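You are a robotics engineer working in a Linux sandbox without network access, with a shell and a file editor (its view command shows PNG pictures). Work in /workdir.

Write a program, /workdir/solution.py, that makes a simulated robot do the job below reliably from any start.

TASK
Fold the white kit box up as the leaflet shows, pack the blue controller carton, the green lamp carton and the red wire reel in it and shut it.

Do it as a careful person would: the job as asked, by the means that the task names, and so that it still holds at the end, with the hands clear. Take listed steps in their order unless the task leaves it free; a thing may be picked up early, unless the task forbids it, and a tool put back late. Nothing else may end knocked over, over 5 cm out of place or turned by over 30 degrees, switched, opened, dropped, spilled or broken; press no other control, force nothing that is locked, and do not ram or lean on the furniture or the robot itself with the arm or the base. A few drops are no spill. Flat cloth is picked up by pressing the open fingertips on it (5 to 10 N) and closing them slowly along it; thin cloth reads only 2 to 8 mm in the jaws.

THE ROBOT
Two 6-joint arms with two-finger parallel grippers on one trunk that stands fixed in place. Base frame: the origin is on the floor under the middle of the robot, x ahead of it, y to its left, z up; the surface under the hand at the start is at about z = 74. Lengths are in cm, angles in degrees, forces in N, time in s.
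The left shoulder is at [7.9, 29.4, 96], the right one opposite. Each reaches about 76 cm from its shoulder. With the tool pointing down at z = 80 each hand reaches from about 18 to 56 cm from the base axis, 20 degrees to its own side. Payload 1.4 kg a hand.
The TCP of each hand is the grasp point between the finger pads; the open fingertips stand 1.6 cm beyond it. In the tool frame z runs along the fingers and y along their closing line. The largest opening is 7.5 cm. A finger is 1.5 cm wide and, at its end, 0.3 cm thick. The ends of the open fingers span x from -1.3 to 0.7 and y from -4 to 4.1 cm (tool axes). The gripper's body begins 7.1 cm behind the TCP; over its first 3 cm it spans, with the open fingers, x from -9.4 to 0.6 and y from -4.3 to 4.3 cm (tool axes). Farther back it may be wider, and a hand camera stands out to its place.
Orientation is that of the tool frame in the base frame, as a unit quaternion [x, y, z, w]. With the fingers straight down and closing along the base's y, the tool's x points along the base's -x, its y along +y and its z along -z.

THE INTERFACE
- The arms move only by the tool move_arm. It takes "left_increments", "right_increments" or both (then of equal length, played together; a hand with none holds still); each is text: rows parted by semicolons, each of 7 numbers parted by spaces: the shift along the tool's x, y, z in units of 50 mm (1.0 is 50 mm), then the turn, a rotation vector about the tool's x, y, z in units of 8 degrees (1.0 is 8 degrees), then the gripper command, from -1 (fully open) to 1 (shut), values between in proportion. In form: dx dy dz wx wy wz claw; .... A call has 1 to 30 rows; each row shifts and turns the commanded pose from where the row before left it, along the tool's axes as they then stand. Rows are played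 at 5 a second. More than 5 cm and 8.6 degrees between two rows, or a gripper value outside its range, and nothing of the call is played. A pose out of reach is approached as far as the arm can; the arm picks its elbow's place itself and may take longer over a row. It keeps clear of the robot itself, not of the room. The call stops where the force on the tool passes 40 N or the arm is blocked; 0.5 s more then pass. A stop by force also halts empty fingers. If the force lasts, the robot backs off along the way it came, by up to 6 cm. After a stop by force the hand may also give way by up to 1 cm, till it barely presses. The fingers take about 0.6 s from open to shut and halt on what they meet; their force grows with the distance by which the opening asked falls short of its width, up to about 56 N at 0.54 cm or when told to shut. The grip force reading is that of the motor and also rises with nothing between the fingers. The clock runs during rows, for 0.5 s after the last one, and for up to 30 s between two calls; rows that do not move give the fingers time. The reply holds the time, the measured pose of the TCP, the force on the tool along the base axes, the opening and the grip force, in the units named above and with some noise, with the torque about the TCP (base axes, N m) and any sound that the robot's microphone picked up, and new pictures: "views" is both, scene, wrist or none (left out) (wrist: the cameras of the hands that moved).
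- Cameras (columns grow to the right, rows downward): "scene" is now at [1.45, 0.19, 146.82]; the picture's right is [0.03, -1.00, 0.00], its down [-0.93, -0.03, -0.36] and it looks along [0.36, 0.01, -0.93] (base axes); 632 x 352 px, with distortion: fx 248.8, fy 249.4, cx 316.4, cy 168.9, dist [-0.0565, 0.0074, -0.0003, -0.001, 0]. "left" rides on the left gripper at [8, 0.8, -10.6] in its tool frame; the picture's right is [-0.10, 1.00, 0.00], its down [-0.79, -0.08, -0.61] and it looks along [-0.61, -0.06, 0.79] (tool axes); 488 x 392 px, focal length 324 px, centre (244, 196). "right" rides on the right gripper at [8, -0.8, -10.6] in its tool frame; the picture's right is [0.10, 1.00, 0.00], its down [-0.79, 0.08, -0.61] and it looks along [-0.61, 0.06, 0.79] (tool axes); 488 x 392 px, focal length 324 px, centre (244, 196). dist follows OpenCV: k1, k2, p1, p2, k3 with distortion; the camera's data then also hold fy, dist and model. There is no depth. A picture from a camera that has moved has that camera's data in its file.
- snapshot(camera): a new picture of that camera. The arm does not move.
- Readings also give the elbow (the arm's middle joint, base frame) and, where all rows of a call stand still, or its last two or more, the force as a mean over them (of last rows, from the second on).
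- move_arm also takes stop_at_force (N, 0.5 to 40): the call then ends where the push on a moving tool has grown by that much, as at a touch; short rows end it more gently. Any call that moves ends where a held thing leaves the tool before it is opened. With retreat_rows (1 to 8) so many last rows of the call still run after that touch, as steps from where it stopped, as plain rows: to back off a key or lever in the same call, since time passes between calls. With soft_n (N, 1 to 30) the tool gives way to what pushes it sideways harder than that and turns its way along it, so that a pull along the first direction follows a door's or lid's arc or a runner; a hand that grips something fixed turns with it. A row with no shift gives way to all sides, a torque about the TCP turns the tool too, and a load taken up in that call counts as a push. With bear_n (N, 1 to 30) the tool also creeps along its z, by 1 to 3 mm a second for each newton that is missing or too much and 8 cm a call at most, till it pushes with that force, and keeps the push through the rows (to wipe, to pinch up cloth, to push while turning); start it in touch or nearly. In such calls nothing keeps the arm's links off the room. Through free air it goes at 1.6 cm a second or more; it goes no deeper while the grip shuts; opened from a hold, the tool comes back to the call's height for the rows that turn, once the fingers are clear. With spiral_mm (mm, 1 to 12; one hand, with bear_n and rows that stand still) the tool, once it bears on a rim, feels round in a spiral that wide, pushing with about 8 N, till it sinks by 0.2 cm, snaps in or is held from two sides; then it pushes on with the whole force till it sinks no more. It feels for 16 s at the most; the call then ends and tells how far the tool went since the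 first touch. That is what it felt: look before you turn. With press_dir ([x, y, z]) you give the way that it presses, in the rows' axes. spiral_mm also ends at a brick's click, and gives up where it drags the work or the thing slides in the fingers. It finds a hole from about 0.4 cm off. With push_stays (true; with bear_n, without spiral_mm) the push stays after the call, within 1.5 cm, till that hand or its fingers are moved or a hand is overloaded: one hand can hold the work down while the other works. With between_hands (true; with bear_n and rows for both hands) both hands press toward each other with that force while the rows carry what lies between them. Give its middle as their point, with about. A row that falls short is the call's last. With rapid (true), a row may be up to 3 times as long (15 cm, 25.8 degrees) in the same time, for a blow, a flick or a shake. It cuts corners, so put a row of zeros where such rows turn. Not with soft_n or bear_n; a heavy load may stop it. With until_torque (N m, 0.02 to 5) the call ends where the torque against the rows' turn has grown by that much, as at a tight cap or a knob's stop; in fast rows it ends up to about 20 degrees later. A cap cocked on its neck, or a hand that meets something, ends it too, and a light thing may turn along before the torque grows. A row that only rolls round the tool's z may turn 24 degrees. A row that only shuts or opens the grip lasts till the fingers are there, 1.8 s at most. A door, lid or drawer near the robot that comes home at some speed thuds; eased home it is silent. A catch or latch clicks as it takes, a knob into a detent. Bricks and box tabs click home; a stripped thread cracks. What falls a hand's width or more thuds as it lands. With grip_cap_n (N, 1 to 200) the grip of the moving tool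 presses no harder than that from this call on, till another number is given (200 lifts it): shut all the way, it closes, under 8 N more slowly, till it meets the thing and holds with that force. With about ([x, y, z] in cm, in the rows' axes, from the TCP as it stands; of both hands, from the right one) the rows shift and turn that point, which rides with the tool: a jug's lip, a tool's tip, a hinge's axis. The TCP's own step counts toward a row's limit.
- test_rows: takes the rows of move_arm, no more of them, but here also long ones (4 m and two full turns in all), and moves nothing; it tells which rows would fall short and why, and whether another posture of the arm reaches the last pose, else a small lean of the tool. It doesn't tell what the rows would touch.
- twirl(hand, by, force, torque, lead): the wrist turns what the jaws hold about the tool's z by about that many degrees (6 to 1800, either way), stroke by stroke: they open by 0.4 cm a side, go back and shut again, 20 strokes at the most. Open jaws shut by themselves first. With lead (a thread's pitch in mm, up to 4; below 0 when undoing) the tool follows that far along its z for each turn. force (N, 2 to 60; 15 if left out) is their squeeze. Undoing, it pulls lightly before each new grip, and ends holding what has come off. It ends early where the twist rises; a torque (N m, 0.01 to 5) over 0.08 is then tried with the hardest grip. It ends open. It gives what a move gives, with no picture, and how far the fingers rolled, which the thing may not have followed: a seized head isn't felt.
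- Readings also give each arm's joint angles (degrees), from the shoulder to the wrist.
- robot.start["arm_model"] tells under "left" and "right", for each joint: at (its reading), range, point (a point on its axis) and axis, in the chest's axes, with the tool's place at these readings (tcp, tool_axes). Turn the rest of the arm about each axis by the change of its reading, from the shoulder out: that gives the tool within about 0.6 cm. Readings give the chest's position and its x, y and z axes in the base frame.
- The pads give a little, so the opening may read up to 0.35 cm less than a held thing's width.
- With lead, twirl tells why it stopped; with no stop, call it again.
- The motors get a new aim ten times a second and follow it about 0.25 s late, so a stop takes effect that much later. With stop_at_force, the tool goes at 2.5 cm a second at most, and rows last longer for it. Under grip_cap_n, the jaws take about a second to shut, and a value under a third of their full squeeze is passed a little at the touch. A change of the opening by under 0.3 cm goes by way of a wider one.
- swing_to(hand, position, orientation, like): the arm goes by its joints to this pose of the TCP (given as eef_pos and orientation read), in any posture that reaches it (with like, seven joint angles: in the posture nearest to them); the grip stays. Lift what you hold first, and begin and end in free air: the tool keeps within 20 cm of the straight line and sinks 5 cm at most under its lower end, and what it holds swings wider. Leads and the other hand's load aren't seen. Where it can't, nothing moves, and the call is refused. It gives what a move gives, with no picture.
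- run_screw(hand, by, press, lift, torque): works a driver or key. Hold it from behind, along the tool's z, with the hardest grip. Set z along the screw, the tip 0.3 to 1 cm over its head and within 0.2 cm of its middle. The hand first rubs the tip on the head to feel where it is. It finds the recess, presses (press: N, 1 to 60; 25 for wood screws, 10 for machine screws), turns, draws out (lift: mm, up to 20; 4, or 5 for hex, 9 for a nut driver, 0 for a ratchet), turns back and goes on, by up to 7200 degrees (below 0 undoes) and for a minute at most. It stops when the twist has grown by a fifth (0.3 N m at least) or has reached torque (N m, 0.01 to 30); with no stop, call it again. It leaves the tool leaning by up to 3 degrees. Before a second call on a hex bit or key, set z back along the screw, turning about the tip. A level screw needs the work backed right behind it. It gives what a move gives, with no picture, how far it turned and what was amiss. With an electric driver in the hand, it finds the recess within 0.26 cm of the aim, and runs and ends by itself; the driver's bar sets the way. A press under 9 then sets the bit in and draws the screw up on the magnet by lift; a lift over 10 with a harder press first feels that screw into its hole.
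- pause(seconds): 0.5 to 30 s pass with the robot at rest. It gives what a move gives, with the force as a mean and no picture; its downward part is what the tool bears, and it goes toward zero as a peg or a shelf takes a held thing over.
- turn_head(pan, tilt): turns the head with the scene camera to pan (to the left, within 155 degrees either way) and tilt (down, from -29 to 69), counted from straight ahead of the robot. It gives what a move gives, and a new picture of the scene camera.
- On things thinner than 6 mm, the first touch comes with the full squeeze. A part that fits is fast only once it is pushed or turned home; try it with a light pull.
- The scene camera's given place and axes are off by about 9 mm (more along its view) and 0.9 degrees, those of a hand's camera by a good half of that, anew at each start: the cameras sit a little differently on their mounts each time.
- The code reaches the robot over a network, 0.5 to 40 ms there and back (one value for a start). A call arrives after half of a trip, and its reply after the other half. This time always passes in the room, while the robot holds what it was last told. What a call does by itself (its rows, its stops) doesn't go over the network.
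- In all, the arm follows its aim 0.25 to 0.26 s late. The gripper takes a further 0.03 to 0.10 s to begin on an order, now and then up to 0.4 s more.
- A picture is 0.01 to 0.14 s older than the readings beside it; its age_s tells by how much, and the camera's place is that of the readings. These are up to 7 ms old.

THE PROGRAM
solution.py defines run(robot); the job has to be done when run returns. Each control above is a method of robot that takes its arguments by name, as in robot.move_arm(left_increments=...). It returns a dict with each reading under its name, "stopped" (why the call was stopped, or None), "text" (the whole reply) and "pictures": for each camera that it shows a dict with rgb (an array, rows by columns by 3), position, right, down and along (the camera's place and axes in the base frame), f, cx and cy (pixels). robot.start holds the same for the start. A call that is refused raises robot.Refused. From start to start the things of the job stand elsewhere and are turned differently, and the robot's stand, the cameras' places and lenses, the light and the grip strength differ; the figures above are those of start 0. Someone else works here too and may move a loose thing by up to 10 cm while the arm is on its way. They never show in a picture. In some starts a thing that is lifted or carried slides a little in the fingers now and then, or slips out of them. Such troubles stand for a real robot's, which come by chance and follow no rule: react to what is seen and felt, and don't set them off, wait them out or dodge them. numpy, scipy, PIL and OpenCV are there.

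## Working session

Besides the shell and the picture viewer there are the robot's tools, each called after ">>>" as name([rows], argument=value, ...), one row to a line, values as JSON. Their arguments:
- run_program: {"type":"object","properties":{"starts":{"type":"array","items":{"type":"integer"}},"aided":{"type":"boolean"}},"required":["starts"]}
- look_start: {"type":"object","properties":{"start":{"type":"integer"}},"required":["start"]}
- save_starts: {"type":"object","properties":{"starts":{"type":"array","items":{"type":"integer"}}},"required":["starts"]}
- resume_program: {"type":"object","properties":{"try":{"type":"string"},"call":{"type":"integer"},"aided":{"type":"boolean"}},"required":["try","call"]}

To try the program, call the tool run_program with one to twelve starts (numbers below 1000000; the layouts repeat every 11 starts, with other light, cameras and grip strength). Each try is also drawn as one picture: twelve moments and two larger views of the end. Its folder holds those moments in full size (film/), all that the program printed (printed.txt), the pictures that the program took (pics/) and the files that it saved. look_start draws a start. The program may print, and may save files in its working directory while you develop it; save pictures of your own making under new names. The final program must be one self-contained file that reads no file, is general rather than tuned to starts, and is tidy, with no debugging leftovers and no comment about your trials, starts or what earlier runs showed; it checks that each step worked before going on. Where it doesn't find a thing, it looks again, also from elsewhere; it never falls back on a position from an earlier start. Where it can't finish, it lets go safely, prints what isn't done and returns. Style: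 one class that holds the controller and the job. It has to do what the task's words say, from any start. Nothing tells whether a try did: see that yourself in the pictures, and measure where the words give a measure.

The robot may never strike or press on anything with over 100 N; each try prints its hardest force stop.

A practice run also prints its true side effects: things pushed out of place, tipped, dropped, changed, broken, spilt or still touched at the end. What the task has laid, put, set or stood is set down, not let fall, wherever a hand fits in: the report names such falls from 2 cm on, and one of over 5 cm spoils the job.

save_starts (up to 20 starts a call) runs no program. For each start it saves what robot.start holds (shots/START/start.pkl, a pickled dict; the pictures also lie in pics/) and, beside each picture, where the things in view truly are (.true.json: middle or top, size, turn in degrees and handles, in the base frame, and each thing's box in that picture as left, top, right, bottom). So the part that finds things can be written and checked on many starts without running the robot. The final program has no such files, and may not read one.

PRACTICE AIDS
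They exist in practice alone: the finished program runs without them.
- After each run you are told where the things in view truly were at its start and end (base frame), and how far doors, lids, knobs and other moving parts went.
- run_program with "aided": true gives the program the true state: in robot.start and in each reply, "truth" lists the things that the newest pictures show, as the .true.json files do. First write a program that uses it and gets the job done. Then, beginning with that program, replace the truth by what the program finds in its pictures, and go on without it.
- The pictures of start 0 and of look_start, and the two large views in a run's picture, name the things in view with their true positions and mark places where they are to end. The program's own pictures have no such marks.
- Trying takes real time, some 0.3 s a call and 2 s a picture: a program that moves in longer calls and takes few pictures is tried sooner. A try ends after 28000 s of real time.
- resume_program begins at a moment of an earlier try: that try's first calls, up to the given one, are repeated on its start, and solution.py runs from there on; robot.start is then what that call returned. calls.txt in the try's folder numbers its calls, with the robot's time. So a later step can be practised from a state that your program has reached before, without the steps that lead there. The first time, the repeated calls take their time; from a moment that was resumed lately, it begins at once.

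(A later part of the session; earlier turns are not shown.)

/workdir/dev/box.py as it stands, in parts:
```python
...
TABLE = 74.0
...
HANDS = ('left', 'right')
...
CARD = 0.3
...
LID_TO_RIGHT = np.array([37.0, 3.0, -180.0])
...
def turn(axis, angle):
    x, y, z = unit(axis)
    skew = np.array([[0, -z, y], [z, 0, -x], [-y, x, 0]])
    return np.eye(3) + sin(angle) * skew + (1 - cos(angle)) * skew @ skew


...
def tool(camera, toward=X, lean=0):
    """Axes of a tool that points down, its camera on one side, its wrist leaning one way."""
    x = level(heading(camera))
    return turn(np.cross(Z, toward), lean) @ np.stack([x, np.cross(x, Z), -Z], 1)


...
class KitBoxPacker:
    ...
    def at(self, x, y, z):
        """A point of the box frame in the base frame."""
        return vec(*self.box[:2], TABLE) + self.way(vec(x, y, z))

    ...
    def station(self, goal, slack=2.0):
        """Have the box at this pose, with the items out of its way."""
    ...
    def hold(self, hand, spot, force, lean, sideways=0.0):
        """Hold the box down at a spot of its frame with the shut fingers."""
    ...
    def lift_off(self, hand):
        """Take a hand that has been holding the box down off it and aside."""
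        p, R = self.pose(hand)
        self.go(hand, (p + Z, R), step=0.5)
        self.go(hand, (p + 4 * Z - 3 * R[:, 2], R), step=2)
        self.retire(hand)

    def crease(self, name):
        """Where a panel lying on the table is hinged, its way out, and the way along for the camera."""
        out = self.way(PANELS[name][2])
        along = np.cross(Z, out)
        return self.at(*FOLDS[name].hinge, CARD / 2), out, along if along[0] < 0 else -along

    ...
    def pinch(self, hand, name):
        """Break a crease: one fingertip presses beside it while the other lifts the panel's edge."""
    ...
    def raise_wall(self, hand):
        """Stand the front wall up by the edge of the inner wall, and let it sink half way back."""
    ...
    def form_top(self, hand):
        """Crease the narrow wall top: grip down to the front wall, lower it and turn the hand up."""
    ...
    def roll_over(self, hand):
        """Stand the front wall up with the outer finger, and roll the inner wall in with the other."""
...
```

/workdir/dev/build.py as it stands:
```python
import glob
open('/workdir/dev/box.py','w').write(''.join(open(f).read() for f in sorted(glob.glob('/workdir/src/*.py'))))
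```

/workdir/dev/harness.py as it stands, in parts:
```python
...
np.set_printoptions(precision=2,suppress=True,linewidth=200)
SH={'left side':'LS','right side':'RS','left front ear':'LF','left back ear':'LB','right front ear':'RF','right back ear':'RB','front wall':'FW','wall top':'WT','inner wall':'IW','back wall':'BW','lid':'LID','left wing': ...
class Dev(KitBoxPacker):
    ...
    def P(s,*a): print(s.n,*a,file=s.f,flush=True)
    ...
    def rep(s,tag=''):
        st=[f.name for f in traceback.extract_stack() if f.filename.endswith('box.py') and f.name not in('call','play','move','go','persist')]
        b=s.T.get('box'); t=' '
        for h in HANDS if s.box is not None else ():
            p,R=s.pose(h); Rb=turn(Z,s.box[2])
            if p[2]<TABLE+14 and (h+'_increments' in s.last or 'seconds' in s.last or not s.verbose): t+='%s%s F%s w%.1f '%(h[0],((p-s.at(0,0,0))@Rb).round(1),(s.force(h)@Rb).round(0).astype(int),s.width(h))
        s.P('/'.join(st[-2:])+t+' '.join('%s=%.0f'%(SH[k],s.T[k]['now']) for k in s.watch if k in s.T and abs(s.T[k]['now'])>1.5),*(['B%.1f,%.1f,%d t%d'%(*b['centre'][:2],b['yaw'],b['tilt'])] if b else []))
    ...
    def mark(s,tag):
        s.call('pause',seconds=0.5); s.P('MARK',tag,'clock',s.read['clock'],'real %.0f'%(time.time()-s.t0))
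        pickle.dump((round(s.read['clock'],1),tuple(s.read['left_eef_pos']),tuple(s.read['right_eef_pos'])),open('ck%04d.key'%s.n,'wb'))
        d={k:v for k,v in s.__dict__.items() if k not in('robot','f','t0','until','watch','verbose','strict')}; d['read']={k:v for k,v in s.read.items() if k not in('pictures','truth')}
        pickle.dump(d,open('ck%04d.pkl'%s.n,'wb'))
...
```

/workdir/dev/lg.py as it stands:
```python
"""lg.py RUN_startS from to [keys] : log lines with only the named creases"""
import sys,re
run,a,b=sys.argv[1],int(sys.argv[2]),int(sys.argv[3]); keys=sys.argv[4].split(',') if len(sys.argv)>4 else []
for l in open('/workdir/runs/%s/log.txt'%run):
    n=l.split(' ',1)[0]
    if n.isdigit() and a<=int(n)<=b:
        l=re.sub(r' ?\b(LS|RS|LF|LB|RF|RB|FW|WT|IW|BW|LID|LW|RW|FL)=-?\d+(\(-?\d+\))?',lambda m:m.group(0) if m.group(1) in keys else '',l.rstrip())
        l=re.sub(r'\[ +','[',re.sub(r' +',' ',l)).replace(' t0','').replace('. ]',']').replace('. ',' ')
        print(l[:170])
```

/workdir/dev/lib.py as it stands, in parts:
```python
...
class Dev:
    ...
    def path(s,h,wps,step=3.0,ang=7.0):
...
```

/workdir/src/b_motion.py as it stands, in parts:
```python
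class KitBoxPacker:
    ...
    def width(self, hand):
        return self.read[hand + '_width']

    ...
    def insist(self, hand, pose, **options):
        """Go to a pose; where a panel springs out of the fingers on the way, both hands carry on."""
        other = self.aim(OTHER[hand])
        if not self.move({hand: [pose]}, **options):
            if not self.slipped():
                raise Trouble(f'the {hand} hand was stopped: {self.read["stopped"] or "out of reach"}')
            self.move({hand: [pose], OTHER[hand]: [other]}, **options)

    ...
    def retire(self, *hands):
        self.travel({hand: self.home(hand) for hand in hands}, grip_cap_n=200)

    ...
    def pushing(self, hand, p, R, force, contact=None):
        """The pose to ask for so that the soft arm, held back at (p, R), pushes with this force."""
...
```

```bash
cd /workdir; python3 dev/lg.py 067_start0 543 600 FW,WT,IW,LS,RS | cut -c1-150 | head -60
```

```text
543 ! stopped in row 1 (left hand): the held thing left the tool; the commanded pose is now the measured one
543 roll_over/insist l[0.1 -6 1.8] F[1 1 2] w2.0 LS=88 RS=88 FW=89 WT=71 IW=94 B38.6,2.2,-179
544 roll_over/insist l[-0 -6.1 1.6] F[-1 1 2] w1.7 r[0.3 0.6 -0.2] F[5 4 27] w0.0 LS=88 RS=88 FW=89 WT=69 IW=100 B38.6,2.2,-179
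545 roll_over/insist l[0 -6.4 1.5] F[-4 1 5] w1.0 LS=88 RS=88 FW=90 WT=69 IW=109 B38.6,2.2,-179
546 roll_over/grip l[0.1 -6.4 1.5] F[4 -2 3] w0.8 LS=88 RS=88 FW=90 WT=69 IW=111 B38.6,2.2,-179
547 roll_over/grip l[0 -6.5 1.5] F[1 0 4] w0.8 LS=88 RS=88 FW=90 WT=69 IW=111 B38.6,2.2,-179
548 fold_front/lift_off r[0.1 0.3 0.5] F[-2 -1 0] w0.0 LS=88 RS=88 FW=90 WT=69 IW=111 B38.6,2.2,-179
549 fold_front/lift_off r[0.2 1.9 5.7] F[-1 -1 -1] w0.0 LS=88 RS=88 FW=90 WT=69 IW=111 B38.6,2.2,-179
550 retire/travel LS=88 RS=88 FW=90 WT=69 IW=111 B38.6,2.2,-179
551 latch/grip l[0.1 -6.4 1.5] F[-1 1 4] w0.8 LS=88 RS=88 FW=90 WT=69 IW=111 B38.6,2.2,-179
552 latch/insist l[-0.1 -5.7 1.6] F[3 -1 3] w0.9 LS=88 RS=88 FW=90 WT=70 IW=110 B38.7,1.5,-180
553 latch/insist l[-0 -5.4 1.7] F[0 -2 6] w1.0 LS=88 RS=88 FW=90 WT=71 IW=109 B38.8,1.2,180 t1
554 latch/insist l[-0 -5.5 1.8] F[2 -5 9] w1.1 LS=88 RS=88 FW=90 WT=72 IW=108 B38.8,1.1,180 t2
555 latch/insist l[0.1 -5.6 1.7] F[-5 0 9] w1.4 LS=88 RS=88 FW=90 WT=74 IW=106 B38.7,1.1,-180 t1
556 latch/insist l[0.4 -6.5 1.4] F[-1 0 1] w0.9 LS=88 RS=88 FW=90 WT=73 IW=107 B38.3,2.3,-179
557 latch/insist l[0.4 -6.6 1.4] F[-3 1 4] w0.9 LS=88 RS=88 FW=90 WT=72 IW=108 B38.3,2.3,-179 t3
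558 latch/insist l[-0 -5.4 1.7] F[4 -2 4] w0.9 LS=88 RS=88 FW=90 WT=72 IW=108 B38.6,1.0,179 t2
559 latch/insist l[-0 -5.1 1.9] F[-1 -2 10] w1.1 LS=88 RS=89 FW=90 WT=73 IW=107 B38.7,0.7,179 t3
560 latch/insist l[0.1 -5.2 1.8] F[0 -3 10] w1.4 LS=89 RS=89 FW=90 WT=75 IW=106 B38.6,0.7,179 t2
561 fold_front/latch l[0.4 -6.5 1.3] F[-3 2 0] w0.9 LS=89 RS=89 FW=90 WT=72 IW=108 B38.2,2.3,-179
562 latch/grip l[0.2 -6.5 1.3] F[-2 0 0] w2.6 LS=88 RS=89 FW=90 WT=70 IW=109 B38.2,2.3,-179
563 fold_front/latch l[-0.1 -6.3 5] F[-1 0 -1] w2.6 LS=88 RS=89 FW=90 WT=70 IW=109 B38.2,2.3,-179
564 fold_front/latch l[-0.6 -6.1 11.9] F[-1 0 -1] w2.6 LS=88 RS=89 FW=90 WT=70 IW=109 B38.2,2.3,-179
564 TROUBLE the tabs have not clicked into the floor ['fold_front', 'latch']
564 <lambda> l[-0.6 -6.1 11.9] F[-1 0 -1] w2.6 LS=88 RS=89 FW=90 WT=70 IW=109 B38.2,2.3,-179
565 back_off/withdraw l[-0.4 -6.2 12.1] F[1 -1 -1] w2.6 LS=88 RS=89 FW=90 WT=70 IW=109 B38.2,2.3,-179
566 back_off/withdraw LS=88 RS=89 FW=90 WT=70 IW=109 B38.2,2.3,-179
567 retire/travel LS=88 RS=89 FW=90 WT=70 IW=109 B38.2,2.3,-179
568 look 0.81 box [37.5 2.1 -179.1] err [-0.7 -0.2 -0.1] FW=89 WT=48(70) IW=65(109) RS=89 LS=90
569 retire/travel LS=88 RS=89 FW=90 WT=70 IW=109 B38.2,2.3,-179
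570 approach/travel r[0.1 1.8 8.3] F[3 0 1] w0.0 LS=88 RS=89 FW=90 WT=70 IW=109 B38.2,2.3,-179
573 look r 0.79 box [37.5 2.1 -179] err [-0.7 -0.2 -0] FW=88 WT=48(70) IW=63(109) RS=89 LS=90
574 hold/settle r[0.4 0.8 1.1] F[1 0 2] w0.0 LS=88 RS=89 FW=90 WT=70 IW=109 B38.2,2.3,-179
575 hold/settle r[-0.3 0.3 1.4] F[4 2 1] w0.0 LS=88 RS=89 FW=90 WT=70 IW=109 B38.2,2.3,-179
576 hold/press r[0 0.5 0.3] F[4 3 10] w0.0 LS=88 RS=89 FW=90 WT=70 IW=109 B38.2,2.3,-179
577 hold/press r[-0.1 0.6 0] F[2 4 25] w0.0 LS=86 RS=88 FW=52 WT=44 IW=66 B38.2,2.3,-179
578 roll_over/travel l[0.2 -18.8 13.2] F[1 1 1] w7.5 LS=86 RS=88 FW=52 WT=44 IW=66 B38.2,2.3,-179
579 roll_over/settle l[0.2 -11.3 11.4] F[0 0 2] w7.5 LS=86 RS=88 FW=52 WT=44 IW=66 B38.2,2.3,-179
580 roll_over/settle l[-0 -11.1 11.2] F[2 1 1] w7.5 LS=86 RS=88 FW=52 WT=44 IW=66 B38.2,2.3,-179
581 fold_front/roll_over l[0.2 -3.7 7.7] F[1 -13 14] w7.5 LS=85 RS=88 FW=91 WT=44 IW=65 B38.2,2.3,-179
582 fold_front/roll_over l[0.2 -4.6 6.8] F[-1 -10 13] w5.0 LS=85 RS=88 FW=91 WT=43 IW=64 B38.2,2.3,-179
583 roll_over/insist l[0.3 -4.6 6.7] F[-2 -20 24] w5.0 LS=85 RS=88 FW=91 WT=42 IW=62 B38.2,2.3,-179
583 TROUBLE an ear is in the way of the inner wall ['fold_front', 'roll_over']
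583 <lambda> l[0.3 -4.6 6.7] F[-2 -20 24] w5.0 LS=85 RS=88 FW=91 WT=42 IW=62 B38.2,2.3,-179
584 back_off/withdraw l[0.1 -4.8 7] F[-3 -6 3] w5.1 LS=85 RS=88 FW=91 WT=42 IW=62 B38.2,2.3,-179
585 back_off/withdraw l[-0.1 -10.4 12.1] F[-1 0 -2] w5.0 LS=85 RS=88 FW=52 WT=42 IW=62 B38.2,2.3,-179
586 back_off/withdraw r[-0.3 0.5 0.3] F[-2 2 8] w0.0 LS=85 RS=88 FW=52 WT=42 IW=62 B38.2,2.3,-179
587 back_off/withdraw r[-0.2 4.4 6.3] F[-3 -1 0] w0.0 LS=85 RS=88 FW=52 WT=42 IW=62 B38.2,2.3,-179
588 retire/travel LS=85 RS=88 FW=52 WT=42 IW=62 B38.2,2.3,-179
589 retire/travel LS=85 RS=88 FW=52 WT=42 IW=62 B38.2,2.3,-179
590 look 0.72 box [37.5 2.1 -178.9] err [-0.7 -0.2 0.1] FW=51 WT=48(42) IW=53(62) RS=88 LS=92(85)
591 retire/travel LS=85 RS=88 FW=52 WT=42 IW=62 B38.2,2.3,-179
592 approach/travel r[0.2 1.7 8.2] F[1 0 1] w0.0 LS=85 RS=88 FW=52 WT=42 IW=62 B38.2,2.3,-179
595 look r 0.64 box [37.6 2.1 -179.2] err [-0.6 -0.2 -0.2] FW=51 WT=48(42) IW=57(62) RS=87 LS=92(85)
596 hold/settle r[0.4 0.7 1.1] F[0 1 1] w0.0 LS=85 RS=88 FW=52 WT=42 IW=62 B38.2,2.3,-179
597 hold/settle r[-0.3 0.2 1.5] F[3 2 1] w0.0 LS=85 RS=88 FW=52 WT=42 IW=62 B38.2,2.3,-179
598 hold/press r[-0.1 0.4 0.3] F[3 5 11] w0.0 LS=84 RS=88 FW=52 WT=42 IW=62 B38.2,2.3,-179
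599 hold/press r[-0.1 0.5 -0] F[2 4 24] w0.0 LS=84 RS=88 FW=52 WT=42 IW=62 B38.2,2.3,-179
600 roll_over/travel l[0.4 -18.8 13.3] F[2 1 0] w7.4 LS=84 RS=88 FW=52 WT=42 IW=62 B38.2,2.3,-179
```

```bash
cd /workdir; cat > dev/lat.py <<'EOF'
from harness import *
class Lat(Dev):
    def rep(s,tag=''):
        b=s.T.get('box'); t=''
        for h in HANDS:
            p,R=s.pose(h); Rb=turn(Z,s.box[2])
            if p[2]<TABLE+14 and (h+'_increments' in s.last): t+='%s%s L%.0f F%s w%.2f '%(h[0],((p-s.at(0,0,0))@Rb).round(1),np.degrees(np.arcsin((R[:,2]@Rb)[1])),(s.force(h)@Rb).round(0).astype(int),s.width(h))
        s.P(t+' '.join('%s=%.1f'%(SH[k],s.T[k]['now']) for k in ('front wall','wall top','inner wall','left side','right side')),'B%.1f,%.1f t%d'%(*b['centre'][:2],b['tilt']))
    def upto_clamp(s):
        hand, holder = 'left', 'right'
        s.station(LID_TO_RIGHT, 3)
        for _ in range(4):
            if s.bend['inner wall'] < 10: s.pinch(hand, 'inner wall')
        s.retire(hand)
        s.hold(holder, (0, 0.4, CARD), 24, 29)
        s.raise_wall(hand); s.form_top(hand); s.heard=''
        s.mark('formed')
        s.roll_over(hand)
        s.mark('clamped')
EOF
cat > solution.py <<'EOF'
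import sys; sys.path.insert(0,'/workdir/dev')
from lat import *
def run(robot):
    s=Lat(robot); s.verbose=True
    s.upto_clamp()
    hand='left'; _, out, along = s.crease('front wall')
    p=s.pose(hand)[0]
    top=p+3.8*Z
    def pose(lean,force):
        R=tool(along,out,lean)
        return s.pushing(hand,top+3.8*R[:,2],R,-force*Z)
    for lean,force in [(0,10),(0,20),(3,20),(6,20),(9,20),(12,20),(9,20),(6,20),(4,20),(2,20),(0,20),(-2,20),(-4,20),(-7,20),(-10,20),(-13,20)]:
        if 'click' in s.heard: break
        s.P('lean',lean,force); s.insist(hand,pose(lean,force),wait=1)
    s.P('done',s.heard)
EOF
python3 dev/build.py
```

```text
(no output)
```

>>> resume_program(try="066_start0", call=461, aided=true)

```text
start 0: the program ran to its end; ended at 926 s after 105 calls; force stops 0; side effects: kit box is still touched; kit box front is still touched; kit box inner is still touched; kit box left side is still touched; picture: runs/068_start0/film.png
truly, at the start (base frame, cm): white kit box middle [41.4, 5.3, 74.1], turned -72.0 degrees; blue controller carton middle [48.2, 29.4, 74.9], turned 101.0 degrees; white kit box inside top [41.6, 5.4, 74.3], turned -72.0 degrees; green lamp carton middle [53.8, -11.6, 74.9], turned 55.0 degrees; red wire reel middle [38.1, -16.1, 74.9], turned -119.0 degrees; white kit box left side middle [38.0, 16.0, 74.1], turned to -0.0 degrees (shut 90.0, open 0.0); white kit box left front ear middle [29.2, 13.2, 74.1], turned to -0.0 degrees (shut 90.0, open 0.0); white kit box left back ear middle [46.8, 18.8, 74.1], turned to 0.0 degrees (shut 90.0, open 0.0); white kit box front wall middle [32.6, 2.5, 74.1], turned to -0.0 degrees (shut 90.0, open 0.0); white kit box wall top middle [29.9,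 1.7, 74.1], turned to -0.0 degrees (shut 90.0, open 0.0); white kit box back wall middle [50.2, 8.1, 74.1], turned to -0.0 degrees (shut 90.0, open 0.0); white kit box inner wall middle [27.1, 0.8, 74.1], turned to -0.0 degrees (shut 90.0, open 0.0); white kit box left lid wing middle [55.7, 20.4, 74.1], turned to 0.0 degrees (shut 90.0, open 0.0); white kit box lid middle [58.5, 10.7, 74.1], turned to -0.0 degrees (shut 90.0, open 0.0); white kit box right side middle [44.8, -5.4, 74.1], turned to -0.0 degrees (shut 90.0, open 0.0); white kit box right front ear middle [36.0, -8.2, 74.1], turned to -0.0 degrees (shut 90.0, open 0.0)
truly, at the end (base frame, cm): white kit box middle [38.9, 2.3, 74.1], turned -178.0 degrees; white kit box inside top [38.9, 2.1, 74.3], turned -178.0 degrees; white kit box inner wall middle [38.8, 8.2, 76.9], turned to 104.1 degrees (shut 90.0, open 0.0); white kit box front wall middle [38.7, 8.9, 76.7], turned to 90.5 degrees (shut 90.0, open 0.0); white kit box wall top middle [38.8, 8.5, 79.3], turned to 76.3 degrees (shut 90.0, open 0.0); white kit box left front ear middle [44.5, 8.7, 76.8], turned to 90.0 degrees (shut 90.0, open 0.0); white kit box right front ear middle [33.0, 8.4, 76.8], turned to 90.0 degrees (shut 90.0, open 0.0); white kit box left back ear middle [44.9, -3.9, 76.8], turned to 90.9 degrees (shut 90.0, open 0.0); white kit box right back ear middle [33.2, -4.3, 76.8], turned to 87.7 degrees (shut 90.0, open 0.0); white kit box back wall middle [39.2, -7.0, 74.1], turned to 0.3 degrees (shut 90.0, open 0.0); white kit box right side middle [30.2, 2.0, 76.7], turned to 88.7 degrees (shut 90.0, open 0.0); white kit box left side middle [47.6, 2.5, 76.7], turned to 88.5 degrees (shut 90.0, open 0.0); white kit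 box lid middle [39.4, -15.7, 74.2], turned to -0.1 degrees (shut 90.0, open 0.0); white kit box right lid wing middle [29.3, -16.2, 74.2], turned to 0.1 degrees (shut 90.0, open 0.0); white kit box left lid wing middle [49.5, -15.7, 74.2], turned to 0.1 degrees (shut 90.0, open 0.0); white kit box lid flap middle [39.6, -23.9, 74.2], turned to 0.0 degrees (shut 90.0, open 0.0)
truly, parts that move: white kit box left side turns from 90 (shut) to 0 (open) degrees: -0 at the start, -0 to 88.5 on the way, 88.5 at the end; white kit box left front ear turns from 90 (shut) to 0 (open) degrees: -0 at the start, -0 to 97.7 on the way, 90 at the end; white kit box left back ear turns from 90 (shut) to 0 (open) degrees: 0 at the start, 0 to 91.2 on the way, 90.9 at the end; white kit box front wall turns from 90 (shut) to 0 (open) degrees: -0 at the start, -0.2 to 90.7 on the way, 90.5 at the end; white kit box wall top turns from 90 (shut) to 0 (open) degrees: -0 at the start, -2.5 to 83.8 on the way, 76.3 at the end; white kit box back wall turns from 90 (shut) to 0 (open) degrees: -0 at the start, -0.1 to 0.3 on the way, 0.3 at the end; white kit box inner wall turns from 90 (shut) to 0 (open) degrees: -0 at the start, -0 to 110.6 on the way, 104.1 at the end; white kit box left lid wing turns from 90 (shut) to 0 (open) degrees: 0 at the start, 0 to 0.2 on the way, 0.1 at the end
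```

```bash
cd /workdir; python3 dev/lg.py 068_start0 528 600 FW,WT,IW,LS,RS | cut -c1-150 
```

```text
528 look l 0.78 box [38.3 2 -179.1] err [-0.5 -0.2 -0.1] FW=23(29) WT=51(46) IW=18(12) RS=88 LS=90(86)
529 MARK formed clock 879.4 real 99
530 l[-0 -18.8 13.1] L42 F[1 1 2] w7.51 FW=28.9 WT=45.7 IW=11.9 LS=85.7 RS=88.5 B38.8,2.2
531 l[0 -12.6 9] L43 F[0 0 1] w7.51 FW=28.9 WT=45.7 IW=11.9 LS=85.7 RS=88.5 B38.8,2.2
532 l[0.1 -3.9 7.1] L44 F[2 -5 0] w7.51 FW=90.5 WT=45.5 IW=11.9 LS=85.7 RS=88.4 B38.8,2.2
533 l[0 -4.8 6.4] L43 F[0 -4 1] w5.00 FW=90.6 WT=45.5 IW=11.9 LS=85.6 RS=88.3 B38.8,2.2
534 l[0.1 -4.8 5.7] L43 F[0 -4 4] w5.00 FW=90.6 WT=49.5 IW=13.0 LS=85.6 RS=88.3 B38.8,2.2
535 l[0 -4.6 5.2] L35 F[0 -3 0] w4.81 FW=90.6 WT=58.4 IW=16.3 LS=85.6 RS=88.2 B38.8,2.2
536 l[0 -4.6 5] L27 F[2 -6 1] w4.55 FW=90.7 WT=62.6 IW=19.6 LS=85.6 RS=88.2 B38.8,2.2
537 l[0 -4.5 4.8] L23 F[2 -5 4] w4.55 FW=90.7 WT=65.6 IW=21.8 LS=85.7 RS=88.2 B38.8,2.2
538 l[-0 -4.5 4.3] L18 F[3 -6 6] w4.33 FW=90.7 WT=69.0 IW=27.8 LS=86.0 RS=88.2 B38.8,2.2
539 l[0 -4.7 3.9] L14 F[3 -6 10] w4.07 FW=90.7 WT=68.1 IW=38.4 LS=86.3 RS=88.2 B38.8,2.2
540 l[0 -4.8 3.4] L10 F[2 -4 7] w3.70 FW=90.6 WT=67.0 IW=53.4 LS=86.6 RS=88.2 B38.8,2.2
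541 l[0 -5.3 2.7] L5 F[-3 1 4] w3.22 FW=88.2 WT=71.0 IW=67.9 LS=87.1 RS=88.2 B38.8,2.2
542 l[0 -5.4 2.5] L1 F[2 -2 4] w2.89 FW=88.8 WT=72.6 IW=73.3 LS=87.4 RS=88.2 B38.8,2.2
543 ! stopped in row 1 (left hand): the held thing left the tool; the commanded pose is now the measured one
543 l[0.1 -5.8 2.2] L0 F[-3 2 2] w2.22 FW=89.8 WT=74.2 IW=83.5 LS=87.8 RS=88.3 B38.8,2.2
544 l[0.1 -5.7 1.9] L-0 F[-2 0 2] w2.29 r[0.4 0.6 -0.3] L-28 F[4 5 28] w0.00 FW=89.1 WT=77.6 IW=81.0 LS=88.1 RS=88.5 B38.9,2.2
545 ! stopped in row 1 (left hand): the held thing left the tool; the commanded pose is now the measured one
545 l[0 -6.1 1.8] L-0 F[2 -2 -1] w1.66 FW=89.1 WT=67.7 IW=101.2 LS=88.0 RS=88.6 B38.9,2.2
546 l[0 -6.2 1.8] L-1 F[3 -2 3] w1.66 r[0.5 0.6 -0.4] L-28 F[4 5 29] w0.00 FW=89.1 WT=68.1 IW=100.8 LS=87.9 RS=88.6 B38.9,2.2
547 l[0 -6.4 1.8] L-1 F[-3 1 7] w1.07 FW=90.5 WT=68.7 IW=108.7 LS=88.0 RS=88.6 B38.9,2.2
548 l[0 -6.4 1.7] L-1 F[2 -2 5] w0.85 FW=90.3 WT=69.6 IW=110.5 LS=88.2 RS=88.6 B38.9,2.2
549 l[0.1 -6.4 1.7] L-1 F[1 -1 6] w0.85 FW=90.3 WT=69.6 IW=110.5 LS=88.2 RS=88.6 B38.9,2.2
550 MARK clamped clock 910.8 real 127
550 lean 0 10
551 l[-0 -6.5 1.6] L-0 F[-4 1 16] w0.85 FW=90.2 WT=69.5 IW=110.6 LS=88.2 RS=88.6 B38.9,2.2
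551 lean 0 20
552 l[0.2 -6.7 1.4] L-1 F[-2 0 26] w0.85 FW=90.2 WT=69.5 IW=110.6 LS=88.2 RS=88.6 B38.9,2.2
552 lean 3 20
553 l[0.2 -6.9 1.3] L1 F[1 1 26] w0.85 FW=90.0 WT=69.7 IW=110.4 LS=88.2 RS=88.6 B38.9,2.2
553 lean 6 20
554 l[0.2 -6.8 1.3] L3 F[-4 4 28] w0.93 FW=89.9 WT=69.7 IW=110.4 LS=88.2 RS=88.6 B38.9,2.2
554 lean 9 20
555 l[0.2 -6.8 1.3] L6 F[-6 6 30] w1.00 FW=89.8 WT=69.4 IW=110.2 LS=88.2 RS=88.6 B38.9,2.2
555 lean 12 20
556 l[0.2 -6.7 1.2] L8 F[1 6 29] w1.15 FW=89.7 WT=68.9 IW=108.8 LS=88.2 RS=88.6 B38.9,2.2
556 lean 9 20
557 l[0.2 -6.8 1.2] L6 F[-1 2 30] w1.07 FW=89.7 WT=69.8 IW=108.6 LS=88.2 RS=88.6 B38.9,2.2
557 lean 6 20
558 l[0.2 -6.7 1.3] L4 F[0 1 27] w0.96 FW=89.8 WT=69.6 IW=109.0 LS=88.2 RS=88.6 B38.9,2.2
558 lean 4 20
559 l[0.2 -6.8 1.3] L2 F[0 0 26] w0.89 FW=89.9 WT=70.8 IW=109.4 LS=88.3 RS=88.6 B38.9,2.3
559 lean 2 20
560 l[0.2 -6.7 1.2] L1 F[-1 1 26] w0.89 FW=89.9 WT=71.7 IW=108.5 LS=88.3 RS=88.6 B38.9,2.3
560 lean 0 20
561 l[0.2 -6.6 1.3] L-0 F[-1 -1 25] w0.85 FW=90.0 WT=72.5 IW=107.7 LS=88.3 RS=88.6 B38.9,2.3
561 lean -2 20
562 l[0.1 -6.6 1.3] L-2 F[-1 -1 25] w0.89 FW=90.5 WT=73.1 IW=107.1 LS=88.3 RS=88.6 B38.9,2.3
562 lean -4 20
563 l[0.1 -6.5 1.3] L-3 F[-3 -4 23] w0.89 FW=90.5 WT=74.6 IW=105.7 LS=88.4 RS=88.6 B38.9,2.3
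563 lean -7 20
564 l[0.2 -6.6 1.3] L-5 F[1 -6 25] w0.96 FW=90.5 WT=75.4 IW=104.9 LS=88.4 RS=88.6 B38.9,2.3
564 lean -10 20
565 ! the left forearm leant on something, up to 5 N
565 l[0.1 -6.5 1.3] L-7 F[4 -9 22] w1.04 FW=90.5 WT=76.3 IW=104.1 LS=88.5 RS=88.7 B38.9,2.3
565 lean -13 20
566 ! the left forearm leant on something, up to 4 N
566 l[0.1 -6.5 1.3] L-7 F[2 -9 23] w1.04 FW=90.5 WT=76.3 IW=104.1 LS=88.5 RS=88.7 B38.9,2.3
566 done
```

```bash
cd /workdir; cat > solution.py <<'EOF'
import sys; sys.path.insert(0,'/workdir/dev')
from lat import *
def run(robot):
    s=Lat(robot); s.verbose=True
    hand='left'; _, out, along = s.crease('front wall')
    s.lift_off('right')
    p=s.pose(hand)[0]
    top=p+3.8*Z
    def pose(lean,force):
        R=tool(along,out,lean)
        return s.pushing(hand,top+3.8*R[:,2],R,-force*Z)
    for lean,force in [(0,15),(6,18),(12,18),(6,18),(0,18),(-4,18),(-8,18),(-12,18),(-16,18),(-20,18),(-24,18)]:
        if 'click' in s.heard: break
        s.P('lean',lean,force); s.insist(hand,pose(lean,force),wait=1)
    s.P('done',s.heard)
EOF
```

```text
(no output)
```

>>> resume_program(try="068_start0", call=550, aided=true)

```text
start 0: the program ran to its end; ended at 926 s after 12 calls; force stops 0; side effects: kit box front is still touched; kit box inner is still touched; picture: runs/069_start0/film.png
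truly, at the start (base frame, cm): white kit box middle [41.4, 5.3, 74.1], turned -72.0 degrees; blue controller carton middle [48.2, 29.4, 74.9], turned 101.0 degrees; white kit box inside top [41.6, 5.4, 74.3], turned -72.0 degrees; green lamp carton middle [53.8, -11.6, 74.9], turned 55.0 degrees; red wire reel middle [38.1, -16.1, 74.9], turned -119.0 degrees; white kit box left side middle [38.0, 16.0, 74.1], turned to -0.0 degrees (shut 90.0, open 0.0); white kit box left front ear middle [29.2, 13.2, 74.1], turned to -0.0 degrees (shut 90.0, open 0.0); white kit box left back ear middle [46.8, 18.8, 74.1], turned to 0.0 degrees (shut 90.0, open 0.0); white kit box front wall middle [32.6, 2.5, 74.1], turned to -0.0 degrees (shut 90.0, open 0.0); white kit box wall top middle [29.9, 1.7, 74.1], turned to -0.0 degrees (shut 90.0, open 0.0); white kit box back wall middle [50.2, 8.1, 74.1], turned to -0.0 degrees (shut 90.0, open 0.0); white kit box inner wall middle [27.1, 0.8, 74.1], turned to -0.0 degrees (shut 90.0, open 0.0); white kit box left lid wing middle [55.7, 20.4, 74.1], turned to 0.0 degrees (shut 90.0, open 0.0); white kit box lid middle [58.5, 10.7, 74.1], turned to -0.0 degrees (shut 90.0, open 0.0); white kit box right side middle [44.8, -5.4, 74.1], turned to -0.0 degrees (shut 90.0, open 0.0); white kit box right front ear middle [36.0, -8.2, 74.1], turned to -0.0 degrees (shut 90.0, open 0.0)
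truly, at the end (base frame, cm): white kit box middle [38.9, 1.7, 74.1], turned -180.0 degrees; blue controller carton middle [32.8, 38.1, 74.9], turned 180.0 degrees; white kit box inside top [38.9, 1.6, 74.3], turned -180.0 degrees; green lamp carton middle [44.0, -37.9, 74.9], turned 0.0 degrees; red wire reel middle [33.2, -37.7, 74.9], turned -144.0 degrees; white kit box inner wall middle [38.9, 7.7, 76.8], turned to 100.7 degrees (shut 90.0, open 0.0); white kit box front wall middle [38.9, 8.4, 76.7], turned to 90.5 degrees (shut 90.0, open 0.0); white kit box wall top middle [38.9, 8.0, 79.3], turned to 79.8 degrees (shut 90.0, open 0.0); white kit box left front ear middle [44.6, 8.1, 76.8], turned to 90.0 degrees (shut 90.0, open 0.0); white kit box right front ear middle [33.1, 8.0, 76.8], turned to 90.0 degrees (shut 90.0, open 0.0); white kit box left side middle [47.6, 1.8, 76.7], turned to 88.8 degrees (shut 90.0, open 0.0); white kit box right side middle [30.2, 1.6, 76.7], turned to 88.8 degrees (shut 90.0, open 0.0); white kit box left back ear middle [44.8, -4.5, 76.8], turned to 90.9 degrees (shut 90.0, open 0.0); white kit box right back ear middle [33.1, -4.8, 76.8], turned to 87.7 degrees (shut 90.0, open 0.0); white kit box back wall middle [39.0, -7.5, 74.1], turned to 0.2 degrees (shut 90.0, open 0.0); white kit box lid flap middle [39.1, -24.4, 74.2], turned to 0.0 degrees (shut 90.0, open 0.0)
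truly, parts that move: white kit box left side turns from 90 (shut) to 0 (open) degrees: -0 at the start, -0 to 88.8 on the way, 88.8 at the end; white kit box left front ear turns from 90 (shut) to 0 (open) degrees: -0 at the start, -0 to 97.7 on the way, 90 at the end; white kit box left back ear turns from 90 (shut) to 0 (open) degrees: 0 at the start, 0 to 91.2 on the way, 90.9 at the end; white kit box front wall turns from 90 (shut) to 0 (open) degrees: -0 at the start, -0.2 to 90.7 on the way, 90.5 at the end; white kit box wall top turns from 90 (shut) to 0 (open) degrees: -0 at the start, -2.5 to 83.8 on the way, 79.8 at the end; white kit box back wall turns from 90 (shut) to 0 (open) degrees: -0 at the start, -0.8 to 0.2 on the way, 0.2 at the end; white kit box inner wall turns from 90 (shut) to 0 (open) degrees: -0 at the start, -0 to 110.6 on the way, 100.7 at the end; white kit box left lid wing turns from 90 (shut) to 0 (open) degrees: 0 at the start, 0 to 0.2 on the way, 0.2 at the end
```

```bash
cd /workdir; python3 dev/lg.py 069_start0 528 600 FW,WT,IW | grep -v lean| cut -c1-150 
```

```text
550 resumed (np.float64(0.03650281539872602), '/workdir/runs/068_start0/ck0550.key')
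551 r[0.2 0.4 0.4] L-29 F[0 -1 2] w0.00 FW=90.3 WT=69.6 IW=110.5.3.6 B38.9,2.2
552 r[0.5 2 5.4] L-28 F[0 0 -2] w0.00 FW=90.3 WT=69.6 IW=110.5.3.6 B38.9,2.2
553 FW=90.3 WT=69.5 IW=110.6.3.6 B38.9,2.2
554 l[0.1 -6.5 1.6] L-0 F[-3 1 21] w0.85 FW=90.2 WT=69.5 IW=110.6.3.6 B38.9,2.2
555 l[0.3 -6.8 1.4] L4 F[-3 -1 25] w0.85 FW=90.0 WT=69.6 IW=110.5.3.6 B38.9,2.2 t4
556 l[0.4 -6.9 1.4] L8 F[-3 -3 26] w0.85 FW=90.0 WT=69.6 IW=110.5.3.6 B38.9,2.3 t8
557 l[0.2 -6.6 1.5] L5 F[1 -2 25] w0.85 FW=90.0 WT=69.7 IW=110.4.3.6 B38.9,2.2 t4
558 l[0.2 -6.5 1.5] L-0 F[-1 -1 25] w0.85 FW=90.1 WT=70.3 IW=109.8.3.6 B38.9,2.2
559 l[0.2 -6.5 1.5] L-3 F[-1 -3 25] w0.89 FW=90.5 WT=72.8 IW=107.4.4.6 B38.9,2.2
560 l[0.2 -6.5 1.5] L-6 F[3 -7 23] w1.00 FW=90.5 WT=75.4 IW=104.8.5.6 B38.9,2.2
561 l[0.1 -6.1 1.5] L-8 F[0 -6 22] w1.11 FW=90.5 WT=77.1 IW=103.3.6.7 B38.9,1.7
562 ! heard: click, click
562 l[0.1 -6.2 1.4] L-11 F[-5 -5 24] w1.33 FW=90.5 WT=79.8 IW=100.7.8.8 B38.9,1.7
562 done heard: click, click
```

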